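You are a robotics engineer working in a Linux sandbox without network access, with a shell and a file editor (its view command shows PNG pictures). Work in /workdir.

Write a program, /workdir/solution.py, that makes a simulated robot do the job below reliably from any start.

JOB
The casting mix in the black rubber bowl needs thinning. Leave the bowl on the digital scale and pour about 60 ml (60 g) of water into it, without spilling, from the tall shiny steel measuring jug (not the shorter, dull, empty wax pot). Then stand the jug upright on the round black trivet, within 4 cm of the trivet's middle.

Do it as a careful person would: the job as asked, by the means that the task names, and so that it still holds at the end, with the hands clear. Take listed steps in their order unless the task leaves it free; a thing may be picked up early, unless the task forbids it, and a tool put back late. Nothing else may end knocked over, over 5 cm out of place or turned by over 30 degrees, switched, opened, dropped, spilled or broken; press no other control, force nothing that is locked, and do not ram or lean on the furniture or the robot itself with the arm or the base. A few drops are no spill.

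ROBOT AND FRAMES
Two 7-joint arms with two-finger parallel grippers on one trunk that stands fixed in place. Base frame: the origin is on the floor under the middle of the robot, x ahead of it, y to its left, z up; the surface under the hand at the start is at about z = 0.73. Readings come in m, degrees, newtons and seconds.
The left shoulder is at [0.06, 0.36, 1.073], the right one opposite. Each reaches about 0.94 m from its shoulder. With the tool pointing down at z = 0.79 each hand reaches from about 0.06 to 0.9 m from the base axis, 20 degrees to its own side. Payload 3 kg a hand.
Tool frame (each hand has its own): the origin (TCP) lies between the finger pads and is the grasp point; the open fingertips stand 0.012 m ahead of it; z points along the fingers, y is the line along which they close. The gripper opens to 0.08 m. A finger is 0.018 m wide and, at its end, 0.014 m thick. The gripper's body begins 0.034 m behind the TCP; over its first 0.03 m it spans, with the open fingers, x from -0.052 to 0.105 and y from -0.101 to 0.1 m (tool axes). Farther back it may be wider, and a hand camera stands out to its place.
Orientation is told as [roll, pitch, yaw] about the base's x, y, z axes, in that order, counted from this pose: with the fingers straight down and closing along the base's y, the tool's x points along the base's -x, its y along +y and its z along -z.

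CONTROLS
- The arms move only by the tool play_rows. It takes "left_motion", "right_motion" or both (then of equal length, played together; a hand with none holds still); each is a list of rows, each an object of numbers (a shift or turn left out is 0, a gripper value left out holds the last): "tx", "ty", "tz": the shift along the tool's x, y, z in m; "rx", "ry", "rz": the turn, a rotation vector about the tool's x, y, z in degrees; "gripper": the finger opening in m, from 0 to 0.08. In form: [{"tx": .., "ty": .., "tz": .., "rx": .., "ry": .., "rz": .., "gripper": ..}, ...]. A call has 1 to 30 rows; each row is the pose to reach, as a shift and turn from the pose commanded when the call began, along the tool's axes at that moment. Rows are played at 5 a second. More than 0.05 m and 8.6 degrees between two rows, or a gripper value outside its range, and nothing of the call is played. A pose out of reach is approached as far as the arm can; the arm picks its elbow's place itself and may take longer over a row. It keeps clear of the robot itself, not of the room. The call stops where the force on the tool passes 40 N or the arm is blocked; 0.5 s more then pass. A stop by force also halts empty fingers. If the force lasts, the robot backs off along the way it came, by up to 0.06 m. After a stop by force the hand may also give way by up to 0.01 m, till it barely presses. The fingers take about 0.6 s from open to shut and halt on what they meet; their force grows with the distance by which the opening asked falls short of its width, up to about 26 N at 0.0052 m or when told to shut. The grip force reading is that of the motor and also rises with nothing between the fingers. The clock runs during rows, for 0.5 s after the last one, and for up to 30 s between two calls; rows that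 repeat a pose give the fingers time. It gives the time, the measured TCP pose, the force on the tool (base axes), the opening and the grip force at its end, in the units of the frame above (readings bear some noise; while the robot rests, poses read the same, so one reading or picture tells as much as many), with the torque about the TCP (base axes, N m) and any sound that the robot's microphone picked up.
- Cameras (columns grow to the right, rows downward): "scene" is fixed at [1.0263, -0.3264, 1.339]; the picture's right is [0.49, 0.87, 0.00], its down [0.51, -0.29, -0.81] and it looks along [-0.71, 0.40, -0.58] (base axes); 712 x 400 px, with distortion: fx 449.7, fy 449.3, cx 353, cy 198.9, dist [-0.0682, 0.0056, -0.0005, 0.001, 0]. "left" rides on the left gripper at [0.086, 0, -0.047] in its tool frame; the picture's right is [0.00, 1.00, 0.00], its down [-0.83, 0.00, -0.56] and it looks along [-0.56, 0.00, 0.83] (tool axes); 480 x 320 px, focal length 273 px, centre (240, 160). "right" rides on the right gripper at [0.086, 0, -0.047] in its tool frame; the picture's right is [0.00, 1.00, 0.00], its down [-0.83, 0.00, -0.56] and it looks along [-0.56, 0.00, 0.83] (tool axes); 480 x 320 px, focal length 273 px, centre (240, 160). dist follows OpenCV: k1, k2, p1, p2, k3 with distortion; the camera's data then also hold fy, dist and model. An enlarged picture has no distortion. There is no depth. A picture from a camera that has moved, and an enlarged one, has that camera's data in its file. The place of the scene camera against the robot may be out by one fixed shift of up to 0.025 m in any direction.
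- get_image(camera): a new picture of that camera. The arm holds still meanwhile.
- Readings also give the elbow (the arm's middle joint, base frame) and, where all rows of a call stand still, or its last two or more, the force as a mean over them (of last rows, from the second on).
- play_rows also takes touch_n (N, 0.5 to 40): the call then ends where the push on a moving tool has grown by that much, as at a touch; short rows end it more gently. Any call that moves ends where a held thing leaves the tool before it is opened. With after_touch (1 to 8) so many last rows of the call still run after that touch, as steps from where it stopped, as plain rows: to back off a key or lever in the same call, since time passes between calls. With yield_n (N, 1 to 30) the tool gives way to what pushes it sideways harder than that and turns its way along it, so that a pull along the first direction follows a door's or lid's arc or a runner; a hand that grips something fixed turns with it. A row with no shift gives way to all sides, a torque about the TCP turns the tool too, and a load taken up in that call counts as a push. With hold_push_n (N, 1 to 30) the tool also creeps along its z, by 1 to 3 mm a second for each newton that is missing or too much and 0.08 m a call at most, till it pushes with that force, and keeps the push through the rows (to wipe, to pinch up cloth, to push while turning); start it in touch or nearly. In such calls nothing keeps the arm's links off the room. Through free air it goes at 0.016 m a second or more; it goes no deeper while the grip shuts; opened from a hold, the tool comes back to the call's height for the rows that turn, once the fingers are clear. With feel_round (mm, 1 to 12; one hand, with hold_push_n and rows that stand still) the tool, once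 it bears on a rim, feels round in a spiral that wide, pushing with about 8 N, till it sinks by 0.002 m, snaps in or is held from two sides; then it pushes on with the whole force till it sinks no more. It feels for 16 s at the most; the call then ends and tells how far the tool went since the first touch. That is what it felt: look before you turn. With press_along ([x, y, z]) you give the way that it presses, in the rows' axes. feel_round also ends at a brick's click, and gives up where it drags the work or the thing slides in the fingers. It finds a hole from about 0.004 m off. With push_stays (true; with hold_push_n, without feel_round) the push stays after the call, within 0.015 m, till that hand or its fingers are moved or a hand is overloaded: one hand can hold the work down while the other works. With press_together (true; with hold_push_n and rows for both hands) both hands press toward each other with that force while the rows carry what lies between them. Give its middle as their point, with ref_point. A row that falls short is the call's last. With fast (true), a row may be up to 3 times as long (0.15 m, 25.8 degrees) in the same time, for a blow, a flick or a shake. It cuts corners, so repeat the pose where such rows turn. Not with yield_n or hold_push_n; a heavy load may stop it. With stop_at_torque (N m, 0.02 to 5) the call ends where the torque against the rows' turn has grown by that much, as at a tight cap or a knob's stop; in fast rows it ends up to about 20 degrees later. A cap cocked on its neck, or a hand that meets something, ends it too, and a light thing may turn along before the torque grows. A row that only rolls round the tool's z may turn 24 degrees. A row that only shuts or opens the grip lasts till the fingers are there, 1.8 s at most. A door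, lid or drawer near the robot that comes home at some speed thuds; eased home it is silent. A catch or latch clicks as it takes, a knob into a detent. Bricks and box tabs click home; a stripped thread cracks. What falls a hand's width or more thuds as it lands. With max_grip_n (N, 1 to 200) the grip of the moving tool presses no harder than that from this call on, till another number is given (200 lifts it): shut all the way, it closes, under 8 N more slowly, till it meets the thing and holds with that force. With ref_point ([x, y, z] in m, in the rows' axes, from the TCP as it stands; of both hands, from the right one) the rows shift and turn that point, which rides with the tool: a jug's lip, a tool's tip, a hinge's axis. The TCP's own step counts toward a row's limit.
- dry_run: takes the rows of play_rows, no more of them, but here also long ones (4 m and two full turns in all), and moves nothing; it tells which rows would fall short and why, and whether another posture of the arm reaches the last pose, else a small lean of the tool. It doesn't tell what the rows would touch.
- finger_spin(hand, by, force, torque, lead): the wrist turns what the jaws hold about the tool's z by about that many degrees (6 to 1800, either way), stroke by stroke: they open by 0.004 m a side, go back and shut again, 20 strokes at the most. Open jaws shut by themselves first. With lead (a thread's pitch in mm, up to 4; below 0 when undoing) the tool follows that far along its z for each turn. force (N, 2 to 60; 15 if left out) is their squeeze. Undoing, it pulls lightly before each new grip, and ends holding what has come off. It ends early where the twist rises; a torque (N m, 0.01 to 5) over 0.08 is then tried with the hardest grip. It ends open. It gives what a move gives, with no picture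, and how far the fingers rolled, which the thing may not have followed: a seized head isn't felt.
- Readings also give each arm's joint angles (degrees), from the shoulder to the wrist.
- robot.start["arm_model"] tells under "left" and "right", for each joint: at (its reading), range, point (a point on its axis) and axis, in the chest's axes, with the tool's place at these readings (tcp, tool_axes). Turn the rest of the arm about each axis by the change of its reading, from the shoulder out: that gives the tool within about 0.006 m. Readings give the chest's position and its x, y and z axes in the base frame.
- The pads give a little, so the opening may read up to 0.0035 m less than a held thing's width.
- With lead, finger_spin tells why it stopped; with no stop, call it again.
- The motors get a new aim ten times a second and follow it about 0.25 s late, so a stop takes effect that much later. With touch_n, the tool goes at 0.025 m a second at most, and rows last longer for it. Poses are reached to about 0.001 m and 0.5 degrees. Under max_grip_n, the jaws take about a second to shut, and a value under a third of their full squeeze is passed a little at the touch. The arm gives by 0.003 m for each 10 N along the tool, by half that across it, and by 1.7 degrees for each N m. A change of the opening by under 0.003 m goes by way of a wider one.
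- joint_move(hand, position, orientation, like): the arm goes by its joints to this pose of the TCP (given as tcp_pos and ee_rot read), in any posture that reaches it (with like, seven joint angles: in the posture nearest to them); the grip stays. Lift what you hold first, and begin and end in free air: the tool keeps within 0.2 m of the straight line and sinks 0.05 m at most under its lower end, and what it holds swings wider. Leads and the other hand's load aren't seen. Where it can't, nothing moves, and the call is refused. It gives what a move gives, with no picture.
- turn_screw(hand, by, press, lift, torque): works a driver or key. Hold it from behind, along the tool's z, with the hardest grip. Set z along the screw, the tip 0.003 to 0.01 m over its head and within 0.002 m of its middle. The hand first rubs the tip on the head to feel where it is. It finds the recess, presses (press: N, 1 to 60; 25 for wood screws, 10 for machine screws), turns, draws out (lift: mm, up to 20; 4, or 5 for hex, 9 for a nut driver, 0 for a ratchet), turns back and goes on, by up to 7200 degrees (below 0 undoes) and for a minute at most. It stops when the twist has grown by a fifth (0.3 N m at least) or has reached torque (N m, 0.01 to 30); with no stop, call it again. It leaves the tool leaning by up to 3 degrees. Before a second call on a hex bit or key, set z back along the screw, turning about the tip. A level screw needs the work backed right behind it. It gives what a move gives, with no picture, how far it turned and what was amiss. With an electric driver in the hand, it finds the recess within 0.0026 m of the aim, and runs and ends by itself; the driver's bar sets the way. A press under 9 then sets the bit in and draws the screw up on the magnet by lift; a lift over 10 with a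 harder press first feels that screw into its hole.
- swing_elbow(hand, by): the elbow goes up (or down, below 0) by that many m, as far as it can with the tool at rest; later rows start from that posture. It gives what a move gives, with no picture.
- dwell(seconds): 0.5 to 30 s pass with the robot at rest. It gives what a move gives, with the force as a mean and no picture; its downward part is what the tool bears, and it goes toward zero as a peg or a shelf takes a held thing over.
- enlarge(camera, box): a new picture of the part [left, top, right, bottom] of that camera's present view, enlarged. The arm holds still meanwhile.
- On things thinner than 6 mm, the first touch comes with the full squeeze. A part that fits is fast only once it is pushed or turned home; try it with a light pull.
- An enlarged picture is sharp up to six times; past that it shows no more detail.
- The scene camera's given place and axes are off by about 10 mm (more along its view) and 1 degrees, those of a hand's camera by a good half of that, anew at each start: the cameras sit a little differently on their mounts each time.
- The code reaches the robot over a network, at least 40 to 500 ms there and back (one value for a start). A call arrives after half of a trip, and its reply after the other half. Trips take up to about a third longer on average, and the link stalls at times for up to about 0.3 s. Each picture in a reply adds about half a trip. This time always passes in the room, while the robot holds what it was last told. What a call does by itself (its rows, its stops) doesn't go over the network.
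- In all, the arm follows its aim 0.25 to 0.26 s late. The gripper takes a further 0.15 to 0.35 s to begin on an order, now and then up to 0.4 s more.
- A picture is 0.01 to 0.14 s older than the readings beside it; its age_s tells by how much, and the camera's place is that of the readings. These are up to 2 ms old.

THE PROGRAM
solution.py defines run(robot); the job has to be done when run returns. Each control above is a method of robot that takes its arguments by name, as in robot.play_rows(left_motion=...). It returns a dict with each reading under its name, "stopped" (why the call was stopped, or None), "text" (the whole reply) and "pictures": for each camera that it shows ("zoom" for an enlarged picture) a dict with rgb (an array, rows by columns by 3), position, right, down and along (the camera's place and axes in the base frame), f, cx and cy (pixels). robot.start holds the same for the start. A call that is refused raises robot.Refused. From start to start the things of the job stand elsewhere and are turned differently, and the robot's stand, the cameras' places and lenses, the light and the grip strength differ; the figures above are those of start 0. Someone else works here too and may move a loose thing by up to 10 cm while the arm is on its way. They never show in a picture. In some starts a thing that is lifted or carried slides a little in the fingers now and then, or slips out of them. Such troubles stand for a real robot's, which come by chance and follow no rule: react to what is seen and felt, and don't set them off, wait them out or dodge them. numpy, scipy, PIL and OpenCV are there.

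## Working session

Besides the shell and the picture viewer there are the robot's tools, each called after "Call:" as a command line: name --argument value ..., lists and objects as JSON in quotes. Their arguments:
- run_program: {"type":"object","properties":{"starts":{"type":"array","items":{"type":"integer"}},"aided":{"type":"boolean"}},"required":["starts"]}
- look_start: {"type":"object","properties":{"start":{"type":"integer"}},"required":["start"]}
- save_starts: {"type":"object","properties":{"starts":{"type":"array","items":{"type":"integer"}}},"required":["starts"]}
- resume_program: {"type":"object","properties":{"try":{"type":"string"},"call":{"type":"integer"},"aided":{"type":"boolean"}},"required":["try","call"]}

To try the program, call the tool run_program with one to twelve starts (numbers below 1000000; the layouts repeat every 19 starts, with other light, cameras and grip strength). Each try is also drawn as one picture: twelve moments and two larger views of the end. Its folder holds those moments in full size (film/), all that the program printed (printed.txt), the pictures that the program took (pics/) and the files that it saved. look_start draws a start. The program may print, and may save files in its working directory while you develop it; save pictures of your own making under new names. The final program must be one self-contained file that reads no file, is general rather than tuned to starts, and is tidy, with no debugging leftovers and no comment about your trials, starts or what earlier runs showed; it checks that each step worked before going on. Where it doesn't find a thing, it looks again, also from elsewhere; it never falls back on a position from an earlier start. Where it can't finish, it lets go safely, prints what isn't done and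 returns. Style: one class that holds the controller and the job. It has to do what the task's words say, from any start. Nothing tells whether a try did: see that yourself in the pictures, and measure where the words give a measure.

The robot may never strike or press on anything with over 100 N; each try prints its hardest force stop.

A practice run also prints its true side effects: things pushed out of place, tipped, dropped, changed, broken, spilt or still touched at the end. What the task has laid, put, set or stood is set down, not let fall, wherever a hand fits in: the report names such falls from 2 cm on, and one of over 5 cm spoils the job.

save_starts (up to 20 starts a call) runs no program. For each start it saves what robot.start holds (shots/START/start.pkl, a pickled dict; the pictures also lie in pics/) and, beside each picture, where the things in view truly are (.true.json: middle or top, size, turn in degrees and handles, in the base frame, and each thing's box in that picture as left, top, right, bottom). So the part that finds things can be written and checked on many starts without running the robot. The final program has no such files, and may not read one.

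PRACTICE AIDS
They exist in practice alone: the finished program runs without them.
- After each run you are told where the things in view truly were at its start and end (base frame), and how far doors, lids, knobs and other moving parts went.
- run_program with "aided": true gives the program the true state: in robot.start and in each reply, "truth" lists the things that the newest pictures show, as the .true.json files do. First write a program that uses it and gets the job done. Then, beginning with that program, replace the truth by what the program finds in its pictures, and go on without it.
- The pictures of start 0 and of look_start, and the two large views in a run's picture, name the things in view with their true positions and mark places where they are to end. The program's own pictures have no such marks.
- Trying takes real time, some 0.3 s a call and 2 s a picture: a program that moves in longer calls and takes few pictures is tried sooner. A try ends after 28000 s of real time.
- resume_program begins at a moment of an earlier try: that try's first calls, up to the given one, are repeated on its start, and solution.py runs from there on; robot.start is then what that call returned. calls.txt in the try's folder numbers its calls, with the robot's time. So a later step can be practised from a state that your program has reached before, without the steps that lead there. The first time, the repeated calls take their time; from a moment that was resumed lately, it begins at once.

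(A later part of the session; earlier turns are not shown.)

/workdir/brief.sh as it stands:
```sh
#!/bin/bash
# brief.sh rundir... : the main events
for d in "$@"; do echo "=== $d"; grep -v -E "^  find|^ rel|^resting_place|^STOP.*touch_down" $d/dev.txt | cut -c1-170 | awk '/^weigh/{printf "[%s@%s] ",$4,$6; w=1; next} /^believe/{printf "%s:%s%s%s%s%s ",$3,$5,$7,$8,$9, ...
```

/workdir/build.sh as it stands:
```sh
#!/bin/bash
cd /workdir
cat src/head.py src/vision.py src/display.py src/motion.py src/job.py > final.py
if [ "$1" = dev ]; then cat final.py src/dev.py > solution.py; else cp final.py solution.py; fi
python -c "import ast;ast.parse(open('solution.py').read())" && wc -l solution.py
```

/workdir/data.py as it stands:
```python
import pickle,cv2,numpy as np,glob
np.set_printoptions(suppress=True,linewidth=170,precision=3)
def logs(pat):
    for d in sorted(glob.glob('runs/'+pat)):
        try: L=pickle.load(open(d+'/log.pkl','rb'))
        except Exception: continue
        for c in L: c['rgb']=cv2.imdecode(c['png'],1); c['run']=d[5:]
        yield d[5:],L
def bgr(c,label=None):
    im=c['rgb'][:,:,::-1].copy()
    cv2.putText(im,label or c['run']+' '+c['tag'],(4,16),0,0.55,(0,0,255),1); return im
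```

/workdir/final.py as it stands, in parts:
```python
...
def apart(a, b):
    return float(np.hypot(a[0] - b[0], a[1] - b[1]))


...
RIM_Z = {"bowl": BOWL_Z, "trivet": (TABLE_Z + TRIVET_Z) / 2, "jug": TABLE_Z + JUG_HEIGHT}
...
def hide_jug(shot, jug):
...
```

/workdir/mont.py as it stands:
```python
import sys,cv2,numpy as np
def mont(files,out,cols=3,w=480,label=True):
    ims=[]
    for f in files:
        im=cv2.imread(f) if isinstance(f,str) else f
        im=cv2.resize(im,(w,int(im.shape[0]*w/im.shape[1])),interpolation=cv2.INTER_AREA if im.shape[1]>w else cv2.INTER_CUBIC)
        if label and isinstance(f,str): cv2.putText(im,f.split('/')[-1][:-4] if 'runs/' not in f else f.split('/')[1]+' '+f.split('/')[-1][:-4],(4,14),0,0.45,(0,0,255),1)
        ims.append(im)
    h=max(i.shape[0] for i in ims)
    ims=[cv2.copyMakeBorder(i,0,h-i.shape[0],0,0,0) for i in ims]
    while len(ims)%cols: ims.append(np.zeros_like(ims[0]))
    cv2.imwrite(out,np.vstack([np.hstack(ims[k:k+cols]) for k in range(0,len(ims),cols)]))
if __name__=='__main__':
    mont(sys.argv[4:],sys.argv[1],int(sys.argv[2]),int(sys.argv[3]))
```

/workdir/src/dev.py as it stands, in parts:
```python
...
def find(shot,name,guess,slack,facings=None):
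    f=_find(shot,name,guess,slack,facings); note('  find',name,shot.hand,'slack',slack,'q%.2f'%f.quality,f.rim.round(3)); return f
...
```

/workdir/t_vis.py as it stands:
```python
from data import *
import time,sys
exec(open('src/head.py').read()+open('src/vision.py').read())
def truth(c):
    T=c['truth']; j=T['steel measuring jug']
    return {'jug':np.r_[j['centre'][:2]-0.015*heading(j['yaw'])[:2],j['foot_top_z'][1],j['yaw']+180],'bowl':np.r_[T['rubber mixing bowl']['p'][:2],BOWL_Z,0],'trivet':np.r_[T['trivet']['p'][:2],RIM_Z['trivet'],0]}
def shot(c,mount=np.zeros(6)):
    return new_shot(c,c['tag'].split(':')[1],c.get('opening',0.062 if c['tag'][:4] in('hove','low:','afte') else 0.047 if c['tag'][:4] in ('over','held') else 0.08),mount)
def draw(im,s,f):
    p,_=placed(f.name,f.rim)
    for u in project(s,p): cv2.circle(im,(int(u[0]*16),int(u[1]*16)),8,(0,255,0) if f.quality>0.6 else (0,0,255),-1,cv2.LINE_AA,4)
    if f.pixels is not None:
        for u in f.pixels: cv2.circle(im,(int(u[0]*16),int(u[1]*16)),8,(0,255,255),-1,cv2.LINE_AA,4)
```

```bash
cd /workdir; ./brief.sh runs/011_start* | grep -v -E "^find_display|^The scale|^bowl:True|^Starting" | sed -e 's/Hold(bearing=/H(/; s/radius=.*side=/ /; s/opening=.*width=[0-9.]*//' | cut -c1-330; for s in 29 30 31 32 33 34; do echo $s; grep -E "FAKE|find trivet right slack 0.11|find jug .* slack 0.012" runs/011_start$s/dev.txt | tail -n +3| sed 's/find//; s/right slack//' | tr -s ' ' | tr '\n' ';' ; echo; done
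```

```text
=== runs/011_start29
bowl:False[0.-1.] trivet:True[2.-0.] trivet:True[1.0.] jug:True[1.-0.]-1 jug:True[1.-0.]-1 
plan_hold 24 36.5 ('right', H(0.0,  1, ), None)
FAKE [0.06 0.06 0.  ]
FAKE [-0.095  0.017  0.    -7.234]
jug:True[1.-0.]-1 
plan_hold 33 50.2 ('right', H(0.0,  1, ), None)
jug:True[1.-0.]-1 
FAKE [-0.045  0.044  0.    18.597]
jug:True[1.-1.]-1 
plan_hold 49 76.3 ('right', H(0.0,  1, ), None)
jug:True[1.-0.]-1 lift(8.59 [-2.3.]) td(0.0005) [247.6@5.0] lift(8.47 [1.4.]) [252.5@51.16] [280.1@53.16] [297.7@53.87] [301.8@53.67] [308.9@53.95] td(0.001) lift(7.84 [1.-2.]) td(0.0012) jug:True[1.-1.]0 trivet:True[1.-0.] 
plan_hold 137 232.2 ('right', H(0.0,  1, ), None)
trivet:False[1.-0.] jug:True[1.-1.]-2 
plan_hold 145 244.6 ('right', H(0.0,  1, ), None)
jug:True[1.-1.]-1 lift(7.84 [0.2.]) td(-0.0004) 
=== runs/011_start30
plan_hold 23 37.0 ('left', H(0.0,  1, ), array([ 6.53725322e-01,  4.94482832e-02,  7.30000000e-01, -6
jug:True[-0.-0.]-1 
FAKE [-0.009  0.088  0.   ]
FAKE [-3.0000e-03 -5.2000e-02  0.0000e+00 -1.3932e+01]
jug:True[0.-1.]-1 
plan_hold 40 74.3 ('left', H(0.0,  1, ), array([ 6.53506053e-01,  4.93634840e-02,  7.30000000e-01, -6
jug:True[-0.-0.]-1 jug:True[-0.0.]-1 
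FAKE [ 0.016  0.056  0.    -9.582]
look_at failed ('right', array([0.66510074, 0.07922508, 0.868     ]), 60)
jug:True[0.-1.]-1 
plan_hold 66 122.8 ('left', H(0.0,  1, ), array([ 6.42179976e-01,  1.97443541e-02,  7.30000000e-01, -
jug:True[-0.-0.]-1 jug:True[-0.-0.]-1 lift(8.52 [1.1.]) td(0.0032) jug:True[1.-1.]-1 
plan_hold 93 183.2 ('right', H(0.0,  1, ), None)
jug:True[1.-2.]-1 lift(8.49 [1.3.]) td(0.0012) [247.6@5.0] lift(8.46 [-0.0.]) [258.7@51.21] [280.6@52.76] [297.3@53.54] [305.2@53.4] [305.3@52.84] [313.8@53.96] td(0.0085) lift(8.09 [-0.-2.]) td(-0.0007) 
MOVED steel measuring jug [0.386 0.064 0.813] [0.387 0.072 0.809] 127.0 131.0 at stand_on_trivet/release/set_grip 332.7 {'left': [0.4208, 0.5189, 1.1822], 'right': [0.354
MOVED steel measuring jug [0.387 0.072 0.809] [0.383 0.078 0.805] 131.0 132.0 at stand_on_trivet/release 334.9 {'left': [0.4211, 0.5188, 1.1821], 'right': [0.3556, 0.1048
jug:False[2.-15.]-5 jug:False[2.-15.]-5 jug:False[2.-15.]-5 jug:False[2.-15.]-5 jug:False[2.-15.]-5 jug:False[2.-15.]-5 jug:False[2.-15.]-5 jug:False[2.-15.]-5 
STOP 261 locate/inspect/park stopped in row 10 (left hand): the arm was blocked; the commanded pose is now the measured one
jug:False[2.-15.]-5 
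MOVED steel measuring jug [0.386 0.064 0.813] [0.387 0.072 0.809] stand_on_trivet/release/set_grip
MOVED steel measuring jug [0.387 0.072 0.809] [0.383 0.078 0.805] stand_on_trivet/release
Stopping: the jug can't be found.
Not done: pouring about 60 g into the bowl.
Not done: standing the jug on the trivet.
=== runs/011_start31
plan_hold 22 31.8 ('right', H(0.0,  1, ), None)
FAKE [0.048 0.072 0.   ]
FAKE [ 0.016 -0.061  0.     5.224]
jug:True[0.-1.]0 
plan_hold 30 43.9 ('right', H(0.0,  1, ), None)
jug:True[0.-1.]-1 
FAKE [1.3000e-02 4.7000e-02 0.0000e+00 1.4489e+01]
STOP 34 pick_up/pick_up/take_hold stopped in row 9 (right hand): the force on the tool changed by as much as was asked; the commanded pose now l
jug:True[0.-1.]0 
plan_hold 41 61.8 ('right', H(0.0,  1, ), None)
jug:True[0.-1.]-1 lift(8.58 [-4.-2.]) td(-0.0002) [247.6@5.0] lift(8.42 [2.-1.]) [262.4@51.43] [280.8@52.8] [297.3@53.66] [302.7@53.52] [306.1@53.54] td(-0.0002) lift(7.97 [7.3.]) td(-0.0002) jug:True[0.-1.]0 trivet:True[0.0.] 
plan_hold 132 206.6 ('right', H(0.0,  1, ), None)
trivet:False[0.0.] jug:True[0.-1.]0 
plan_hold 140 217.9 ('right', H(0.0,  1, ), None)
jug:True[0.-1.]0 lift(7.99 [-4.2.]) td(0.0011) 
=== runs/011_start32
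plan_hold 22 36.6 ('right', H(0.0,  1, ), None)
FAKE [0.003 0.067 0.   ]
FAKE [-0.     0.078  0.     5.753]
jug:True[1.-1.]0 
plan_hold 31 50.5 ('right', H(0.0,  1, ), None)
jug:True[0.-1.]0 
FAKE [-0.019 -0.01   0.     8.927]
STOP 35 pick_up/pick_up/take_hold stopped in row 6 (right hand): the force on the tool changed by as much as was asked; the commanded pose now l
jug:True[1.-1.]0 
plan_hold 42 70.0 ('right', H(0.0,  1, ), None)
jug:True[0.-1.]-1 lift(8.35 [3.-1.]) td(0.0007) [247.6@5.0] lift(8.59 [-2.-0.]) [253.9@50.52] [273.1@52.42] [291.8@53.63] [304.8@53.83] [306.4@53.02] td(0.0008) lift(7.86 [2.-1.]) td(0.0151) lift(8.02 [1.-2.]) td(0.0006) jug:True[0.-2.]0 trivet:True[1.0.] 
plan_hold 139 245.3 ('right', H(0.0,  1, ), None)
trivet:False[1.0.] jug:False[0.-2.]0 jug:False[0.-2.]0 jug:False[0.-2.]0 jug:False[0.-2.]0 jug:False[0.-2.]0 jug:False[0.-2.]0 jug:False[0.-2.]0 jug:False[0.-2.]0 jug:False[0.-2.]0 jug:False[0.-2.]0 jug:False[0.-2.]0 jug:False[0.-2.]0 jug:False[0.-2.]0 jug:False[0.-2.]0 jug:False[0.-2.]0 jug:True[0.-2.]0 
plan_hold 172 307.0 ('right', H(0.0,  1, ), None)
jug:True[0.-1.]-1 lift(8.00 [-2.-1.]) td(0.0001) 
=== runs/011_start33
plan_hold 22 30.9 ('right', H(0.0,  1, ), None)
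FAKE [-0.057 -0.012  0.   ]
FAKE [-0.013 -0.08   0.    -7.614]
jug:True[-1.0.]0 
plan_hold 30 43.1 ('right', H(0.0,  1, ), None)
jug:True[-1.0.]-1 
FAKE [-5.000e-03 -5.400e-02  0.000e+00  8.475e+00]
STOP 34 pick_up/pick_up/take_hold stopped in row 13 (right hand): the force on the tool changed by as much as was asked; the commanded pose now 
jug:True[-1.0.]0 
plan_hold 41 62.1 ('right', H(0.0,  1, ), None)
jug:True[-1.0.]-1 lift(8.71 [1.3.]) td(0.0) [247.6@5.0] lift(8.61 [-1.0.]) [250.5@50.41] [268.6@52.41] [289.7@53.67] [303.8@53.95] [304.7@53.23] [308.7@53.87] td(0.0) lift(7.98 [1.1.]) td(0.0004) 
=== runs/011_start34
plan_hold 24 39.9 ('right', H(0.0,  1, ), None)
FAKE [0.07  0.002 0.   ]
FAKE [-0.046 -0.046  0.    15.482]
jug:True[0.-1.]-1 
plan_hold 33 54.3 ('right', H(0.0,  1, ), None)
jug:True[0.-1.]-1 
FAKE [-0.011 -0.035  0.     2.06 ]
STOP 37 pick_up/pick_up/take_hold stopped in row 6 (right hand): the force on the tool changed by as much as was asked; the commanded pose now l
look_at failed ('right', array([0.57220889, 0.21856943, 0.868     ]), 60)
jug:True[0.-0.]-1 
plan_hold 48 74.5 ('right', H(0.0,  1, ), None)
jug:True[0.-0.]-1 lift(8.57 [-6.-1.]) td(-0.0004) [247.6@5.0] 
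STOP 77 let_go stopped in row 11 (right hand): the force on the tool changed by as much as was asked; the commanded pose now 
jug:True[0.-1.]0 
plan_hold 86 137.7 ('right', H(0.0,  1, ), None)
jug:True[0.-1.]-1 lift(8.41 [-6.-1.]) td(-0.0001) [247.6@5.0] lift(8.32 [3.-4.]) [264.6@51.97] [286.8@53.26] [301.0@53.69] [302.7@53.29] [306.6@53.94] td(0.0002) lift(7.89 [3.-1.]) td(0.0002) 
29
FAKE [0.06 0.06 0. ];FAKE [-0.095 0.017 0. -7.234]; jug 0.012 q0.27 [6.09000e-01 9.40000e-02 8.68000e-01 3.41324e+02]; jug 0.012 q0.77 [6.9700e-01 9.3000e-02 8.6800e-01 3.4833e+02];FAKE [-0.045 0.044 0. 18.597]; jug 0.012 q0.76 [6.96000e-01 9.20000e-02 8.68000e-01 3.48664e+02]; trivet 0.11 q0.00 [0.47 0.158 0.737 0. ]; trivet 0.11 q0.97 [ 0.475 0.157 0.737 -0. ]; trivet 0.11 q1.00 [ 0.474 0.159 0.737 -0. ]; jug 0.012 q0.86 [6.08000e-01 9.50000e-02 8.68000e-01 3.14494e+02]; jug 0.012 q0.84 [6.07000e-01 9.50000e-02 8.68000e-01 3.14585e+02]; trivet 0.11 q0.90 [0.478 0.158 0.737 0. ];
30
FAKE [-0.009 0.088 0. ];FAKE [-3.0000e-03 -5.2000e-02 0.0000e+00 -1.3932e+01]; jug left slack 0.012 q0.33 [6.64000e-01 1.50000e-02 8.68000e-01 2.60953e+02]; jug left slack 0.012 q0.71 [6.64000e-01 8.10000e-02 8.68000e-01 2.74484e+02];FAKE [ 0.016 0.056 0. -9.582]; jug left slack 0.012 q0.74 [6.64000e-01 8.10000e-02 8.68000e-01 2.74665e+02]; jug 0.012 q0.86 [6.47000e-01 1.60000e-02 8.68000e-01 2.76715e+02]; trivet 0.11 q0.47 [0.405 0.045 0.737 0. ];
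31
FAKE [0.048 0.072 0. ];FAKE [ 0.016 -0.061 0. 5.224]; jug 0.012 q0.33 [ 6.46000e-01 -2.20000e-02 8.68000e-01 2.83862e+02]; jug 0.012 q0.85 [6.19000e-01 4.90000e-02 8.68000e-01 2.71716e+02];FAKE [1.3000e-02 4.7000e-02 0.0000e+00 1.4489e+01]; jug 0.012 q0.86 [6.19000e-01 4.90000e-02 8.68000e-01 2.71614e+02]; trivet 0.11 q0.27 [ 0.446 0.084 0.737 -0. ]; trivet 0.11 q0.93 [0.416 0.021 0.737 0. ]; trivet 0.11 q0.98 [0.415 0.023 0.737 0. ]; jug 0.012 q0.89 [ 5.35000e-01 -2.80000e-02 8.68000e-01 3.06219e+02]; jug 0.012 q0.88 [ 5.35000e-01 -2.80000e-02 8.68000e-01 3.06296e+02]; trivet 0.11 q0.87 [0.419 0.022 0.737 0. ];
32
FAKE [0.003 0.067 0. ];FAKE [-0. 0.078 0. 5.753]; jug 0.012 q0.28 [6.74000e-01 9.00000e-02 8.68000e-01 3.42417e+02]; jug 0.012 q0.89 [6.64000e-01 2.20000e-02 8.68000e-01 3.44773e+02];FAKE [-0.019 -0.01 0. 8.927]; jug 0.012 q0.88 [6.64000e-01 2.20000e-02 8.68000e-01 3.44512e+02]; trivet 0.11 q0.37 [ 0.407 0.21 0.737 -0. ]; trivet 0.11 q0.99 [ 0.388 0.152 0.737 -0. ]; trivet 0.11 q0.96 [0.386 0.154 0.737 0. ]; jug 0.012 q0.89 [5.2100e-01 1.6800e-01 8.6800e-01 3.0687e+02]; jug 0.012 q0.92 [5.21000e-01 1.68000e-01 8.68000e-01 3.06964e+02]; trivet 0.11 q0.69 [0.39 0.154 0.737 0. ];
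33
FAKE [-0.057 -0.012 0. ];FAKE [-0.013 -0.08 0. -7.614]; jug 0.012 q0.00 [4.87000e-01 3.40000e-02 8.68000e-01 2.70457e+02]; jug 0.012 q0.84 [5.00000e-01 1.13000e-01 8.68000e-01 2.76717e+02];FAKE [-5.000e-03 -5.400e-02 0.000e+00 8.475e+00]; jug 0.012 q0.88 [5.00000e-01 1.14000e-01 8.68000e-01 2.76404e+02]; trivet 0.11 q0.52 [ 0.363 -0.265 0.737 0. ]; trivet 0.11 q0.81 [ 0.359 -0.265 0.737 0. ];
34
FAKE [0.07 0.002 0. ];FAKE [-0.046 -0.046 0. 15.482]; jug 0.012 q0.28 [5.23000e-01 1.78000e-01 8.68000e-01 3.68148e+02]; jug 0.012 q0.86 [5.72000e-01 2.19000e-01 8.68000e-01 3.51524e+02];FAKE [-0.011 -0.035 0. 2.06 ]; jug 0.012 q0.81 [5.720e-01 2.190e-01 8.680e-01 3.515e+02]; jug 0.012 q0.79 [5.92000e-01 7.80000e-02 8.68000e-01 3.17906e+02]; trivet 0.11 q0.71 [0.382 0.105 0.737 0. ]; trivet 0.11 q0.92 [0.386 0.103 0.737 0. ];
```

View /workdir/runs/011_start30/film.png

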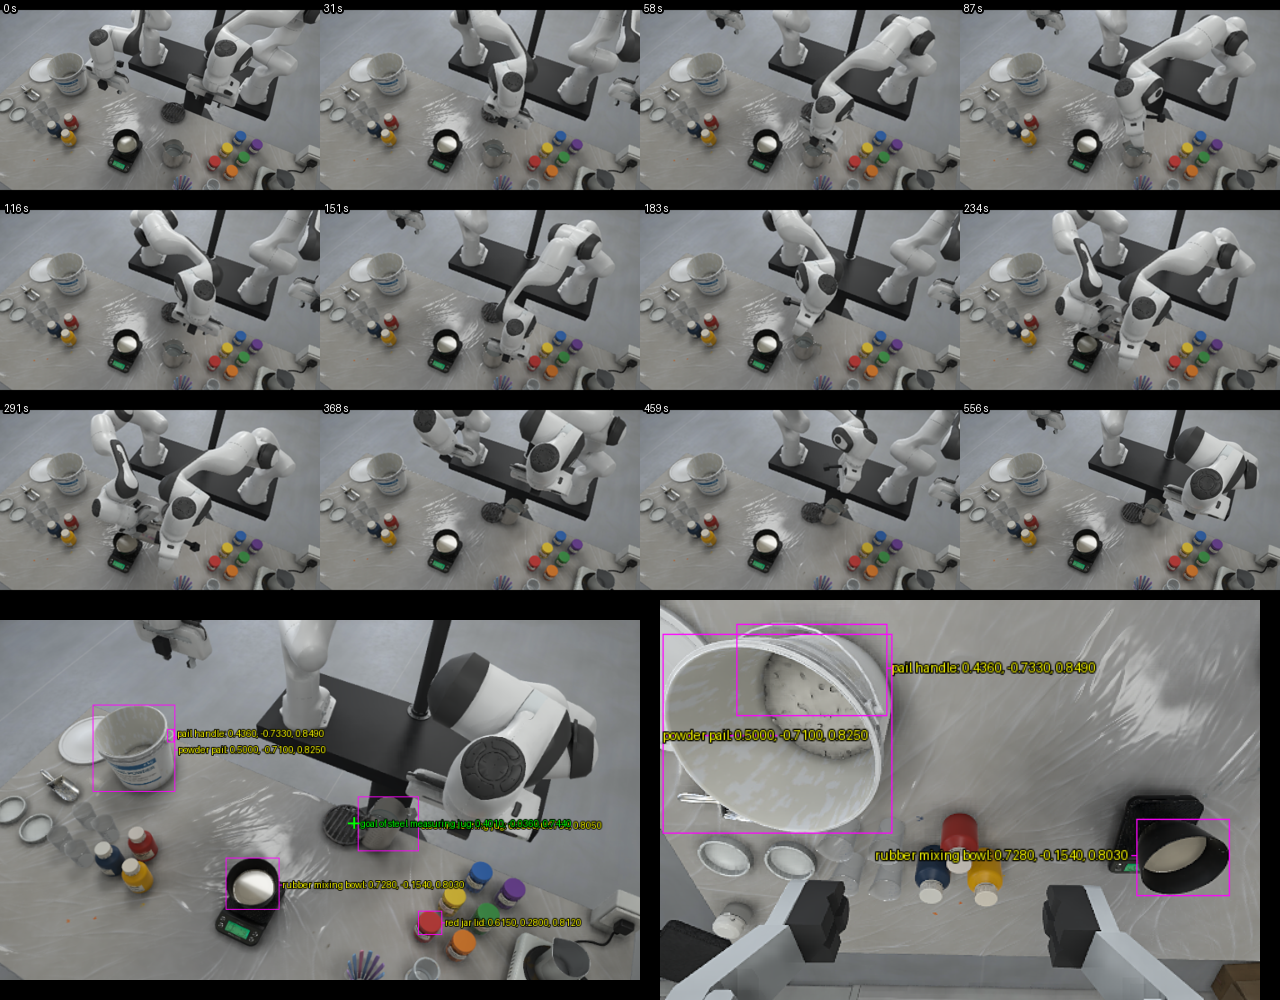

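```bash
cd /workdir; echo "--32"; grep -A22 "believe.*trivet.*False" runs/011_start32/dev.txt | grep -v believe | cut -c1-110 | head -12; echo "--34"; grep -B6 -A3 "STOP 77" runs/011_start34/dev.txt | cut -c1-200; sed -n '66,79p' runs/011_start34/calls.txt | cut -c1-220; echo "--30"; sed -n '252,264p' runs/011_start30/calls.txt | cut -c1-200; grep -E "STOP|look_at" runs/011_start30/dev.txt | cut -c1-150 | tail -12
```

```text
--32
  find jug right slack 0.11 q0.91 [5.22000e-01 1.67000e-01 8.68000e-01 3.07584e+02]
  find jug right slack 0.11 q0.61 [4.41000e-01 1.27000e-01 8.68000e-01 1.70711e+02]
  find jug right slack 0.11 q0.69 [ 0.391  0.116  0.882 -0.216]
  find jug right slack 0.11 q0.76 [ 0.357  0.147  0.882 20.673]
  find jug right slack 0.11 q0.74 [ 0.402  0.132  0.882 27.711]
  find jug right slack 0.11 q0.75 [3.92000e-01 1.14000e-01 8.82000e-01 2.29251e+02]
  find jug right slack 0.11 q0.94 [5.2200e-01 1.6800e-01 8.6800e-01 3.0756e+02]
--34
  find bowl left slack 0.02 q0.73 [ 0.628 -0.05   0.846 -0.   ]
 rel 67 pour/watch_scale/weigh 108.4 [  1. -52.  37.   1.] w 0.0476 27.3 F -0.6 T [ 0.51 -0.    0.02] roll -0.4 z 0.8366
weigh 68 108.4 247.6 tilt 5.0
resting_place 70 112.2 [  0.5908   0.0784   0.76   -41.8   ]
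resting_place 72 114.6 [  0.5908   0.0784   0.76   -41.8   ]
resting_place 74 117.0 [  0.5908   0.0784   0.76   -41.8   ]
STOP 77 let_go stopped in row 11 (right hand): the force on the tool changed by as much as was asked; the commanded pose now 
  find jug right slack 0.11 q0.72 [5.92000e-01 7.80000e-02 8.68000e-01 3.17689e+02]
  find jug right slack 0.11 q0.70 [5.91000e-01 7.90000e-02 8.68000e-01 3.19454e+02]
believe 86 jug 2 True err [ 0. -1.] 0
66 107.0 s enlarge
67 108.4 s dwell
68 108.7 s enlarge
69 110.9 s play_rows
70 112.2 s dwell
71 113.3 s play_rows
72 114.6 s dwell
73 115.7 s play_rows
74 117.0 s dwell
75 118.0 s play_rows
76 119.3 s dwell
77 122.3 s play_rows
78 124.1 s play_rows
79 125.3 s play_rows
--30
252 480.8 s dry_run
253 483.2 s play_rows
254 483.5 s get_image
255 485.2 s dry_run
256 488.4 s play_rows
257 488.7 s get_image
258 493.4 s play_rows
259 493.7 s get_image
260 494.1 s get_image
261 501.4 s play_rows
262 501.8 s dry_run
263 504.6 s play_rows
264 504.9 s get_image
look_at failed ('right', array([0.66510074, 0.07922508, 0.868     ]), 60)
STOP 82 rest/touch_down stopped in row 12 (left hand): the force on the tool changed by as much as was asked; the commanded pose now l
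STOP 102 pour/rest_and_mend_hold/rest/touch_down stopped in row 12 (right hand): the force on the tool changed by as much as was asked; the commanded 
STOP 161 pour/rest_and_mend_hold/rest/touch_down stopped in row 9 (right hand): the force on the tool changed by as much as was asked; the commanded p
STOP 172 stand_on_trivet/touch_down stopped in row 8 (right hand): the force on the tool changed by as much as was asked; the commanded pose now l
STOP 261 locate/inspect/park stopped in row 10 (left hand): the arm was blocked; the commanded pose is now the measured one
```

```bash
cd /workdir; cat > t1.py <<'EOF'
from t_vis import *
from mont import mont
ims=[]
for pat in ('011_start29','011_start30','011_start31','011_start32','011_start33','011_start34'):
  for run,L in logs(pat):
    for c in L:
        if c['path']=='stand_on_trivet':
            s=shot(c,c['mount']); hide_jug(s,c['jug']); f=find(s,'trivet',np.r_[c['jug'][:2],RIM_Z['trivet']],0.11)
            im=bgr(c,'%s q%.2f err %.0f'%(run[4:],f.quality,1000*apart(f.rim,truth(c)['trivet']))); im[s.in_view==0,0]=200; draw(im,s,f); ims.append(im); break
mont(ims,'v/a.png',3,440)
ims=[]
for run,L in logs('011_start30'):
    P=[c for c in L if c['path'].endswith('/tip') and not c['zoom']]
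    for c in [P[0],P[1],P[3],P[5],P[-3],P[-1]]: ims.append(bgr(c,'%.0f %s'%(c['tcp']['right'][3],None if c['rel'] is None else c['rel'].round(0))))
mont(ims,'v/b.png',3,440)
EOF
python t1.py
```

```text
(no output)
```

View /workdir/v/a.png

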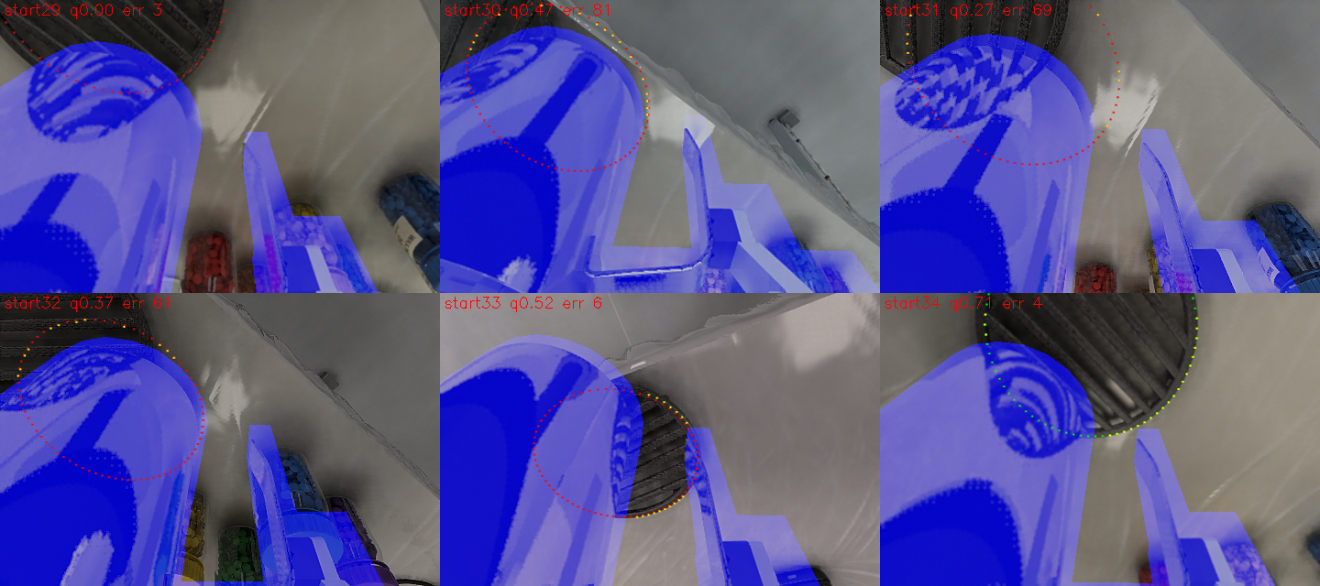

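View /workdir/v/b.png

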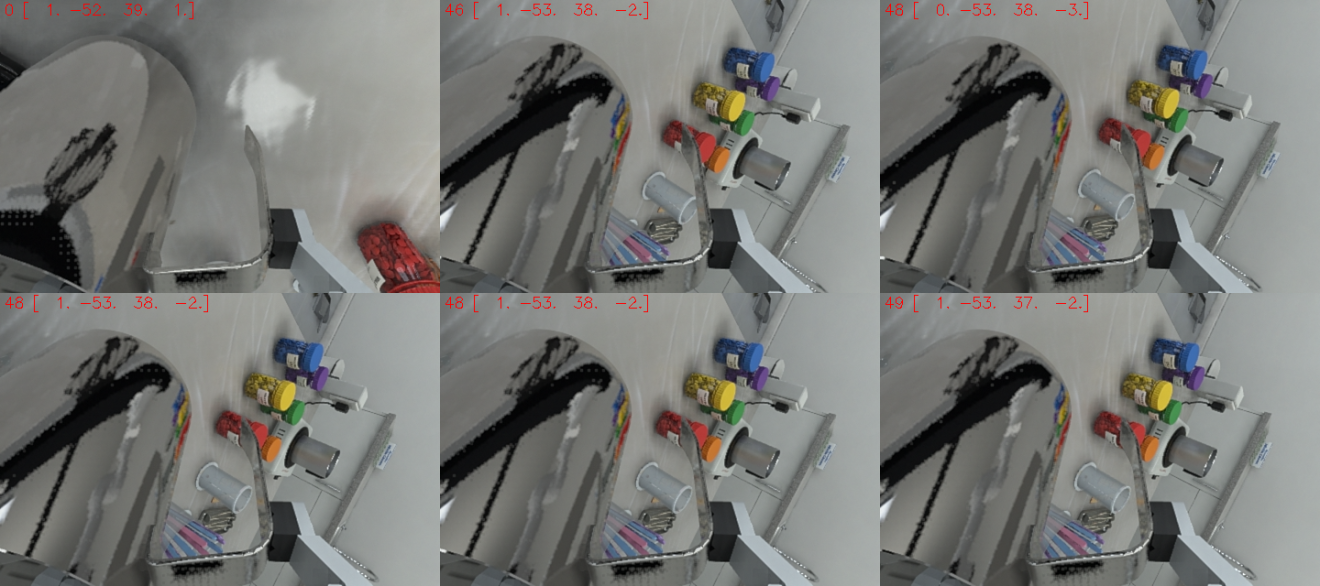

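```bash
cd /workdir; cat > solution.py <<'EOF'
def run(robot):
    s=robot.start
    print({k:s[k] for k in s if 'tcp' in k or 'rot' in k or 'joint' in k or 'elbow' in k})
    print(s['text'][:600])
EOF
```

```text
(no output)
```

Call:
resume_program --try "runs/011_start34" --call 69

```text
start 34: the program ran to its end; ended at 109 s after 0 calls; force stops 0; side effects: none; picture: runs/012_start34/film.png
truly, at the start (base frame, m): steel measuring jug middle [0.557, 0.221, 0.799], turned 173.0 degrees; rubber mixing bowl middle [0.628, -0.054, 0.803], turned 92.0 degrees; trivet top [0.382, 0.102, 0.744], turned -88.0 degrees; ribbed scale mat middle [0.626, -0.054, 0.758], turned 92.0 degrees; digital scale middle [0.655, -0.053, 0.743], turned 92.0 degrees; red jar lid middle [0.515, 0.38, 0.812], turned 70.0 degrees; orange jar lid middle [0.525, 0.47, 0.812], turned 82.0 degrees; yellow jar lid middle [0.42, 0.415, 0.812], turned 65.0 degrees; tare button middle [0.716, -0.003, 0.751], slid to -0.0 (shut 0.0, open 0.001); stirring stick middle [0.679, 0.295, 0.804], turned -110.0 degrees; red pigment cap middle [0.645, -0.415, 0.825], turned 125.0 degrees; yellow pigment cap middle [0.73, -0.365, 0.825], turned 100.0 degrees; stirring stick middle [0.688, 0.307, 0.804], turned -142.0 degrees; stirring stick middle [0.678, 0.281, 0.804], turned -81.0 degrees; power button middle [0.732, -0.006, 0.748], slid to -0.0 (shut 0.0, open 0.001); stirring stick middle [0.701, 0.312, 0.804], turned -172.0 degrees
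truly, at the end (base frame, m): steel measuring jug middle [0.557, 0.221, 0.799], turned 173.0 degrees; rubber mixing bowl middle [0.628, -0.054, 0.803], turned 92.0 degrees; trivet top [0.382, 0.102, 0.744], turned -88.0 degrees; stirring stick middle [0.695, 0.26, 0.804], turned -22.0 degrees; stirring stick middle [0.683, 0.268, 0.804], turned -52.0 degrees; stirring stick middle [0.708, 0.257, 0.804], turned 7.0 degrees; stirring stick middle [0.678, 0.281, 0.804], turned -81.0 degrees; stirring stick middle [0.722, 0.262, 0.804], turned 37.0 degrees; stirring stick middle [0.679, 0.295, 0.804], turned -110.0 degrees; stirring stick middle [0.731, 0.275, 0.804], turned 69.0 degrees; stirring stick middle [0.688, 0.307, 0.804], turned -142.0 degrees; stirring stick middle [0.732, 0.29, 0.804], turned 99.0 degrees; stirring stick middle [0.701, 0.312, 0.804], turned -172.0 degrees; stick beaker middle [0.707, 0.282, 0.779], turned 120.0 degrees; stirring stick middle [0.715, 0.311, 0.804], turned 159.0 degrees; stirring stick middle [0.726, 0.303, 0.804], turned 130.0 degrees
truly, parts that move: tare button slides from 0 (shut) to 1 (open) mm: -0 at the start, -0 to -0 on the way, -0 at the end; power button slides from 0 (shut) to 1 (open) mm: -0 at the start, -0 to -0 on the way, -0 at the end
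{'left_tcp_pos': [0.6286, 0.229, 1.1022], 'left_ee_rot': [-0.2, -6.7, -64.1], 'left_joint angles': [13.3, 2.7, -1.8, 111.5, 6.3, 62.0, -55.5], 'left_elbow': [0.1564, 0.3391, 1.3841], 'right_tcp_pos': [0.6348, 0.1851, 0.8866], 'right_ee_rot': [-4.5, -9.6, 136.3], 'right_joint angles': [28.5, 58.7, 22.6, 59.2, -10.6, 61.0, -90.9], 'right_elbow': [0.3161, -0.1866, 1.1732], "right joints allow a turn about the tool's z of": [20.0, -130.0]}
time: 108.5
left_tcp_pos: [0.6286, 0.229, 1.1022]
left_ee_rot: [-0.2, -6.7, -64.1]
left_contact_force: [-0.3, 0.4, -0.1]
left_wrist_torque: [-0.01, 0.03, 0.02]
left_gripper_width: 0.0802
left_grasp_force: 0.1
left_joint angles: [13.3, 2.7, -1.8, 111.5, 6.3, 62.0, -55.5]
left_elbow: [0.1564, 0.3391, 1.3841]
right_tcp_pos: [0.6348, 0.1851, 0.8866]
right_ee_rot: [-4.5, -9.6, 136.3]
right_contact_force: [0.4, 0.4, 0.2]
right_wrist_torque: [-0.01, -0.01, 0.01]
right_gripper_width: 0.0379
right_grasp_force: 0.1
right_joint angles: [28.5, 58.7, 22.6, 59.2, -10.6, 61.0, -90.9]
right_elbow: [0.3161, -0
```

Call:
resume_program --try "runs/011_start30" --call 261

```text
start 30: the program ran to its end; ended at 494 s after 0 calls; force stops 0; side effects: none; picture: runs/013_start30/film.png
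truly, at the start (base frame, m): steel measuring jug middle [0.663, 0.095, 0.799], turned 96.0 degrees; rubber mixing bowl middle [0.728, -0.154, 0.803], turned 92.0 degrees; trivet top [0.401, -0.036, 0.744], turned -5.0 degrees; red jar lid middle [0.615, 0.28, 0.812], turned 70.0 degrees; yellow jar lid middle [0.52, 0.315, 0.812], turned 65.0 degrees; ribbed scale mat middle [0.726, -0.155, 0.758], turned 92.0 degrees; red pigment cap middle [0.745, -0.515, 0.825], turned 125.0 degrees; digital scale middle [0.755, -0.153, 0.743], turned 92.0 degrees; yellow pigment cap middle [0.83, -0.465, 0.825], turned 100.0 degrees; blue jar lid middle [0.42, 0.36, 0.812], turned 75.0 degrees; orange jar lid middle [0.625, 0.37, 0.812], turned 82.0 degrees; wax pellet jar middle [0.615, 0.28, 0.773], turned 70.0 degrees; wax pellet jar middle [0.52, 0.315, 0.773], turned 65.0 degrees; green jar lid middle [0.53, 0.405, 0.812], turned 90.0 degrees; stirring stick middle [0.778, 0.181, 0.804], turned -81.0 degrees; stirring stick middle [0.779, 0.194, 0.804], turned -110.0 degrees
truly, at the end (base frame, m): steel measuring jug middle [0.395, 0.067, 0.807], turned 135.0 degrees; rubber mixing bowl middle [0.728, -0.154, 0.803], turned 92.0 degrees; trivet top [0.401, -0.036, 0.744], turned -5.0 degrees; purple jar lid middle [0.43, 0.45, 0.812], turned 80.0 degrees; wax pouring pot middle [0.607, 0.6, 0.848], turned 55.0 degrees; blue jar lid middle [0.42, 0.36, 0.812], turned 75.0 degrees; green jar lid middle [0.53, 0.405, 0.812], turned 90.0 degrees; wax melter plug middle [0.409, 0.725, 0.822], turned 90.0 degrees; wax pellet jar middle [0.43, 0.45, 0.773], turned 80.0 degrees; yellow jar lid middle [0.52, 0.315, 0.812], turned 65.0 degrees; wax pellet jar middle [0.42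, 0.36, 0.773], turned 75.0 degrees; wax pellet jar middle [0.53, 0.405, 0.773], turned 90.0 degrees; orange jar lid middle [0.625, 0.37, 0.812], turned 82.0 degrees
truly, parts that move: pail handle turns from 122 (shut) to 0 (open) degrees: 122 at the start, 122 to 122 on the way, 122 at the end
{'left_tcp_pos': [0.4172, 0.5163, 1.1812], 'left_ee_rot': [-0.7, 0.1, 0.2], 'left_joint angles': [35.8, -46.4, -43.1, 130.5, -29.0, 87.4, 4.7], 'left_elbow': [-0.0599, 0.5141, 1.335], 'right_tcp_pos': [0.6218, -0.1899, 1.2441], 'right_ee_rot': [0.6, 27.9, 1.2], 'right_joint angles': [-2.0, 48.6, 56.5, 25.7, -28.1, 139.9, 29.9], 'right_elbow': [0.3282, -0.2989, 1.2487], "left joints allow a turn about the tool's z of": [250.0, -140.0]}
time: 494.2
left_tcp_pos: [0.4172, 0.5163, 1.1812]
left_ee_rot: [-0.7, 0.1, 0.2]
left_contact_force: [0.4, -0.1, -0.5]
left_wrist_torque: [0.02, 0.01, 0.0]
left_gripper_width: 0.0619
left_grasp_force: 0.0
left_joint angles: [35.8, -46.4, -43.1, 130.5, -29.0, 87.4, 4.7]
left_elbow: [-0.0599, 0.5141, 1.335]
right_tcp_pos: [0.6218, -0.1899, 1.2441]
right_ee_rot: [0.6, 27.9, 1.2]
right_contact_force: [0.6, -0.1, -0.3]
right_wrist_torque: [0.0, 0.01, 0.01]
right_gripper_width: 0.0622
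right_grasp_force: 0.1
right_joint angles: [-2.0, 48.6, 56.5, 25.7, -28.1, 139.9, 29.9]
right_elbow: [0.3282, -0.298
```

```bash
cd /workdir; ./build.sh dev; cat > t1.py <<'EOF'
from t_vis import *
for run,L in logs('011_start34'):
    for c in L:
        if 100<c['time']<170 and ('watch' in c['path'] or 'inspect' in c['path']): print(c['time'],c['path'],c['tcp']['left'],c['tcp']['right'])
for run,L in logs('009_start15'):
    for c in L:
        if c['path']=='pour/watch_scale': print('15',c['time'],c['path'],c['tcp']['left'],c['tcp']['right'])
for run,L in logs('011_start30'):
    for c in L:
        if c['time']>330: print(c['time'],c['path'][-12:],c['tcp']['left'].round(2),c['tcp']['right'].round(2))
EOF
python t1.py | cut -c1-170 | awk 'NR<14 || /survey/ || NR>38' | head -36; grep -E "^ rel" runs/011_start34/dev.txt | head -8 | cut -c1-170; ls runs/011_start34/film
```

```text
1155 solution.py
106.1 pour/watch_scale [  0.661   0.184   1.087   0.     -7.7   -73.8  ] [ 0.541  0.123  0.837 -0.4    0.1   48.2  ]
106.1 pour/watch_scale/weigh [  0.661   0.184   1.087   0.     -7.7   -73.8  ] [ 0.541  0.123  0.837 -0.4    0.1   48.2  ]
108.4 pour/watch_scale/weigh [  0.661   0.184   1.087   0.     -7.7   -73.8  ] [ 0.541  0.123  0.837 -0.4    0.1   48.2  ]
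131.7 locate/inspect [0.421 0.519 1.183 0.    0.    0.3  ] [ 0.578  0.081  1.055 -0.1   16.4   -0.6  ]
137.7 locate/inspect [0.42  0.519 1.183 0.    0.    0.3  ] [ 0.594  0.063  1.057  0.1   16.1   99.7  ]
165.8 pour/watch_scale [  0.693   0.148   1.058  -0.1    -5.4   -78.9  ] [ 0.542  0.125  0.837  0.     0.    48.3  ]
165.8 pour/watch_scale/weigh [  0.693   0.148   1.058  -0.1    -5.4   -78.9  ] [ 0.542  0.125  0.837  0.     0.    48.3  ]
168.1 pour/watch_scale/weigh [  0.694   0.149   1.058   0.     -5.5   -78.7  ] [ 0.542  0.125  0.837 -0.2    0.    48.3  ]
15 61.2 pour/watch_scale [  0.7     0.103   1.045  -0.2    -0.5   -80.   ] [ 0.469  0.114  0.837  0.2   -0.2   48.7  ]
334.9 g_from_above [ 0.42  0.52  1.18  0.1  -0.1   0.1 ] [ 0.36  0.1   0.98 -0.1  -0.1  36.7 ]
337.6 cate/inspect [ 0.42  0.52  1.18  0.1  -0.1   0.1 ] [ 0.38  0.05  1.07  0.2  16.4  11.  ]
343.2 cate/inspect [ 0.42  0.52  1.18  0.1  -0.1   0.1 ] [  0.38  -0.02   1.07   0.1   16.4  108.3 ]
347.7 cate/inspect [ 0.42  0.52  1.18  0.1  -0.1   0.1 ] [ 0.37 -0.02  1.07  0.2  16.1  57.9 ]
367.7 esses/survey [ 0.55  0.17  1.27  0.4  29.3   0.  ] [ 0.55 -0.17  1.27  0.1  29.7  -0.1 ]
367.7 esses/survey [ 0.55  0.17  1.27  0.4  29.3   0.  ] [ 0.55 -0.17  1.27  0.1  29.7  -0.1 ]
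442.0 esses/survey [ 0.45  0.24  1.27  0.   29.5   0.2 ] [ 0.45 -0.24  1.27 -0.1  29.   -0.2 ]
442.0 esses/survey [ 0.45  0.24  1.27  0.   29.5   0.2 ] [ 0.45 -0.24  1.27 -0.1  29.   -0.2 ]
493.4 esses/survey [ 0.62  0.22  1.26  0.2  27.3   0.  ] [ 0.61 -0.19  1.25  0.1  28.6  -1.2 ]
493.4 esses/survey [ 0.62  0.22  1.26  0.2  27.3   0.  ] [ 0.61 -0.19  1.25  0.1  28.6  -1.2 ]
504.6 cate/inspect [ 0.61  0.24  1.26  0.5  27.4  -0.1 ] [ 0.41  0.    1.07 -0.2  16.4   4.2 ]
510.4 cate/inspect [ 0.61  0.24  1.26  0.5  27.4  -0.1 ] [  0.39  -0.04   1.06  -0.3   16.   106.3 ]
514.8 cate/inspect [ 0.61  0.24  1.26  0.5  27.4  -0.1 ] [ 0.38 -0.04  1.06 -0.2  16.4  56.  ]
520.1 cate/inspect [ 0.61  0.24  1.26  0.5  27.4  -0.1 ] [  0.37  -0.02   1.06  -0.2   16.4  -23.6 ]
525.2 cate/inspect [ 0.61  0.24  1.26  0.5  27.4  -0.1 ] [ 0.39  0.08  1.07 -0.1  16.5  12.5 ]
531.1 cate/inspect [ 0.61  0.24  1.26  0.5  27.4  -0.1 ] [  0.4    0.07   1.07  -0.1   16.2  112.3 ]
535.5 cate/inspect [ 0.61  0.24  1.26  0.5  27.4  -0.1 ] [ 0.39  0.07  1.07 -0.2  16.3  61.9 ]
541.1 cate/inspect [ 0.61  0.24  1.26  0.5  27.4  -0.1 ] [  0.37  -0.01   1.05   0.3   16.3  -23.7 ]
548.8 cate/inspect [ 0.61  0.24  1.26  0.5  27.4  -0.1 ] [  0.38  -0.03   1.06  -0.1   16.4  132.5 ]
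 rel 53 pick_up/pick_up/take_hold/set_grip 86.4 [  1. -52.  37.  -0.] w 0.0476 27.5 F -0.6 T [0.191 0.008 0.01 ] roll 0.3 z 0.8366
 rel 67 pour/watch_scale/weigh 108.4 [  1. -52.  37.   1.] w 0.0476 27.3 F -0.6 T [ 0.51 -0.    0.02] roll -0.4 z 0.8366
 rel 91 pick_up/pick_up/take_hold/set_grip 150.7 [  0. -51.  38.  -0.] w 0.0476 28.5 F -0.7 T [ 0.125 -0.036  0.04 ] roll 0.3 z 0.8371
 rel 103 pour/watch_scale/weigh 168.1 [  0. -51.  38.   1.] w 0.0475 27.7 F -3.4 T [ 0.493 -0.043  0.   ] roll -0.2 z 0.8368
 rel 111 pour/tip/tip 184.2 [  0. -52.  38.  -0.] w 0.0475 28.4 F -7.8 T [ 0.354 -0.006  0.04 ] roll 23.4 z 0.9303
 rel 112 pour/tip/tip 189.0 [  0. -52.  37.  -3.] w 0.0474 26.6 F -8.7 T [ 0.067  0.06  -0.01 ] roll 46.6 z 0.972
 rel 114 pour/tip/tip 192.9 [  1. -53.  37.  -3.] w 0.0474 26.3 F -9.1 T [ 0.013 -0.029 -0.02 ] roll 51.6 z 0.9782
 rel 115 pour/tip/tip 196.1 [  0. -53.  37.  -2.] w 0.0474 26.2 F -8.4 T [ 0.042 -0.002  0.01 ] roll 47.1 z 0.9729
00_0s.png
01_21s.png
02_44s.png
03_65s.png
04_85s.png
05_105s.png
06_124s.png
07_151s.png
08_179s.png
09_216s.png
10_254s.png
11_284s.png
```

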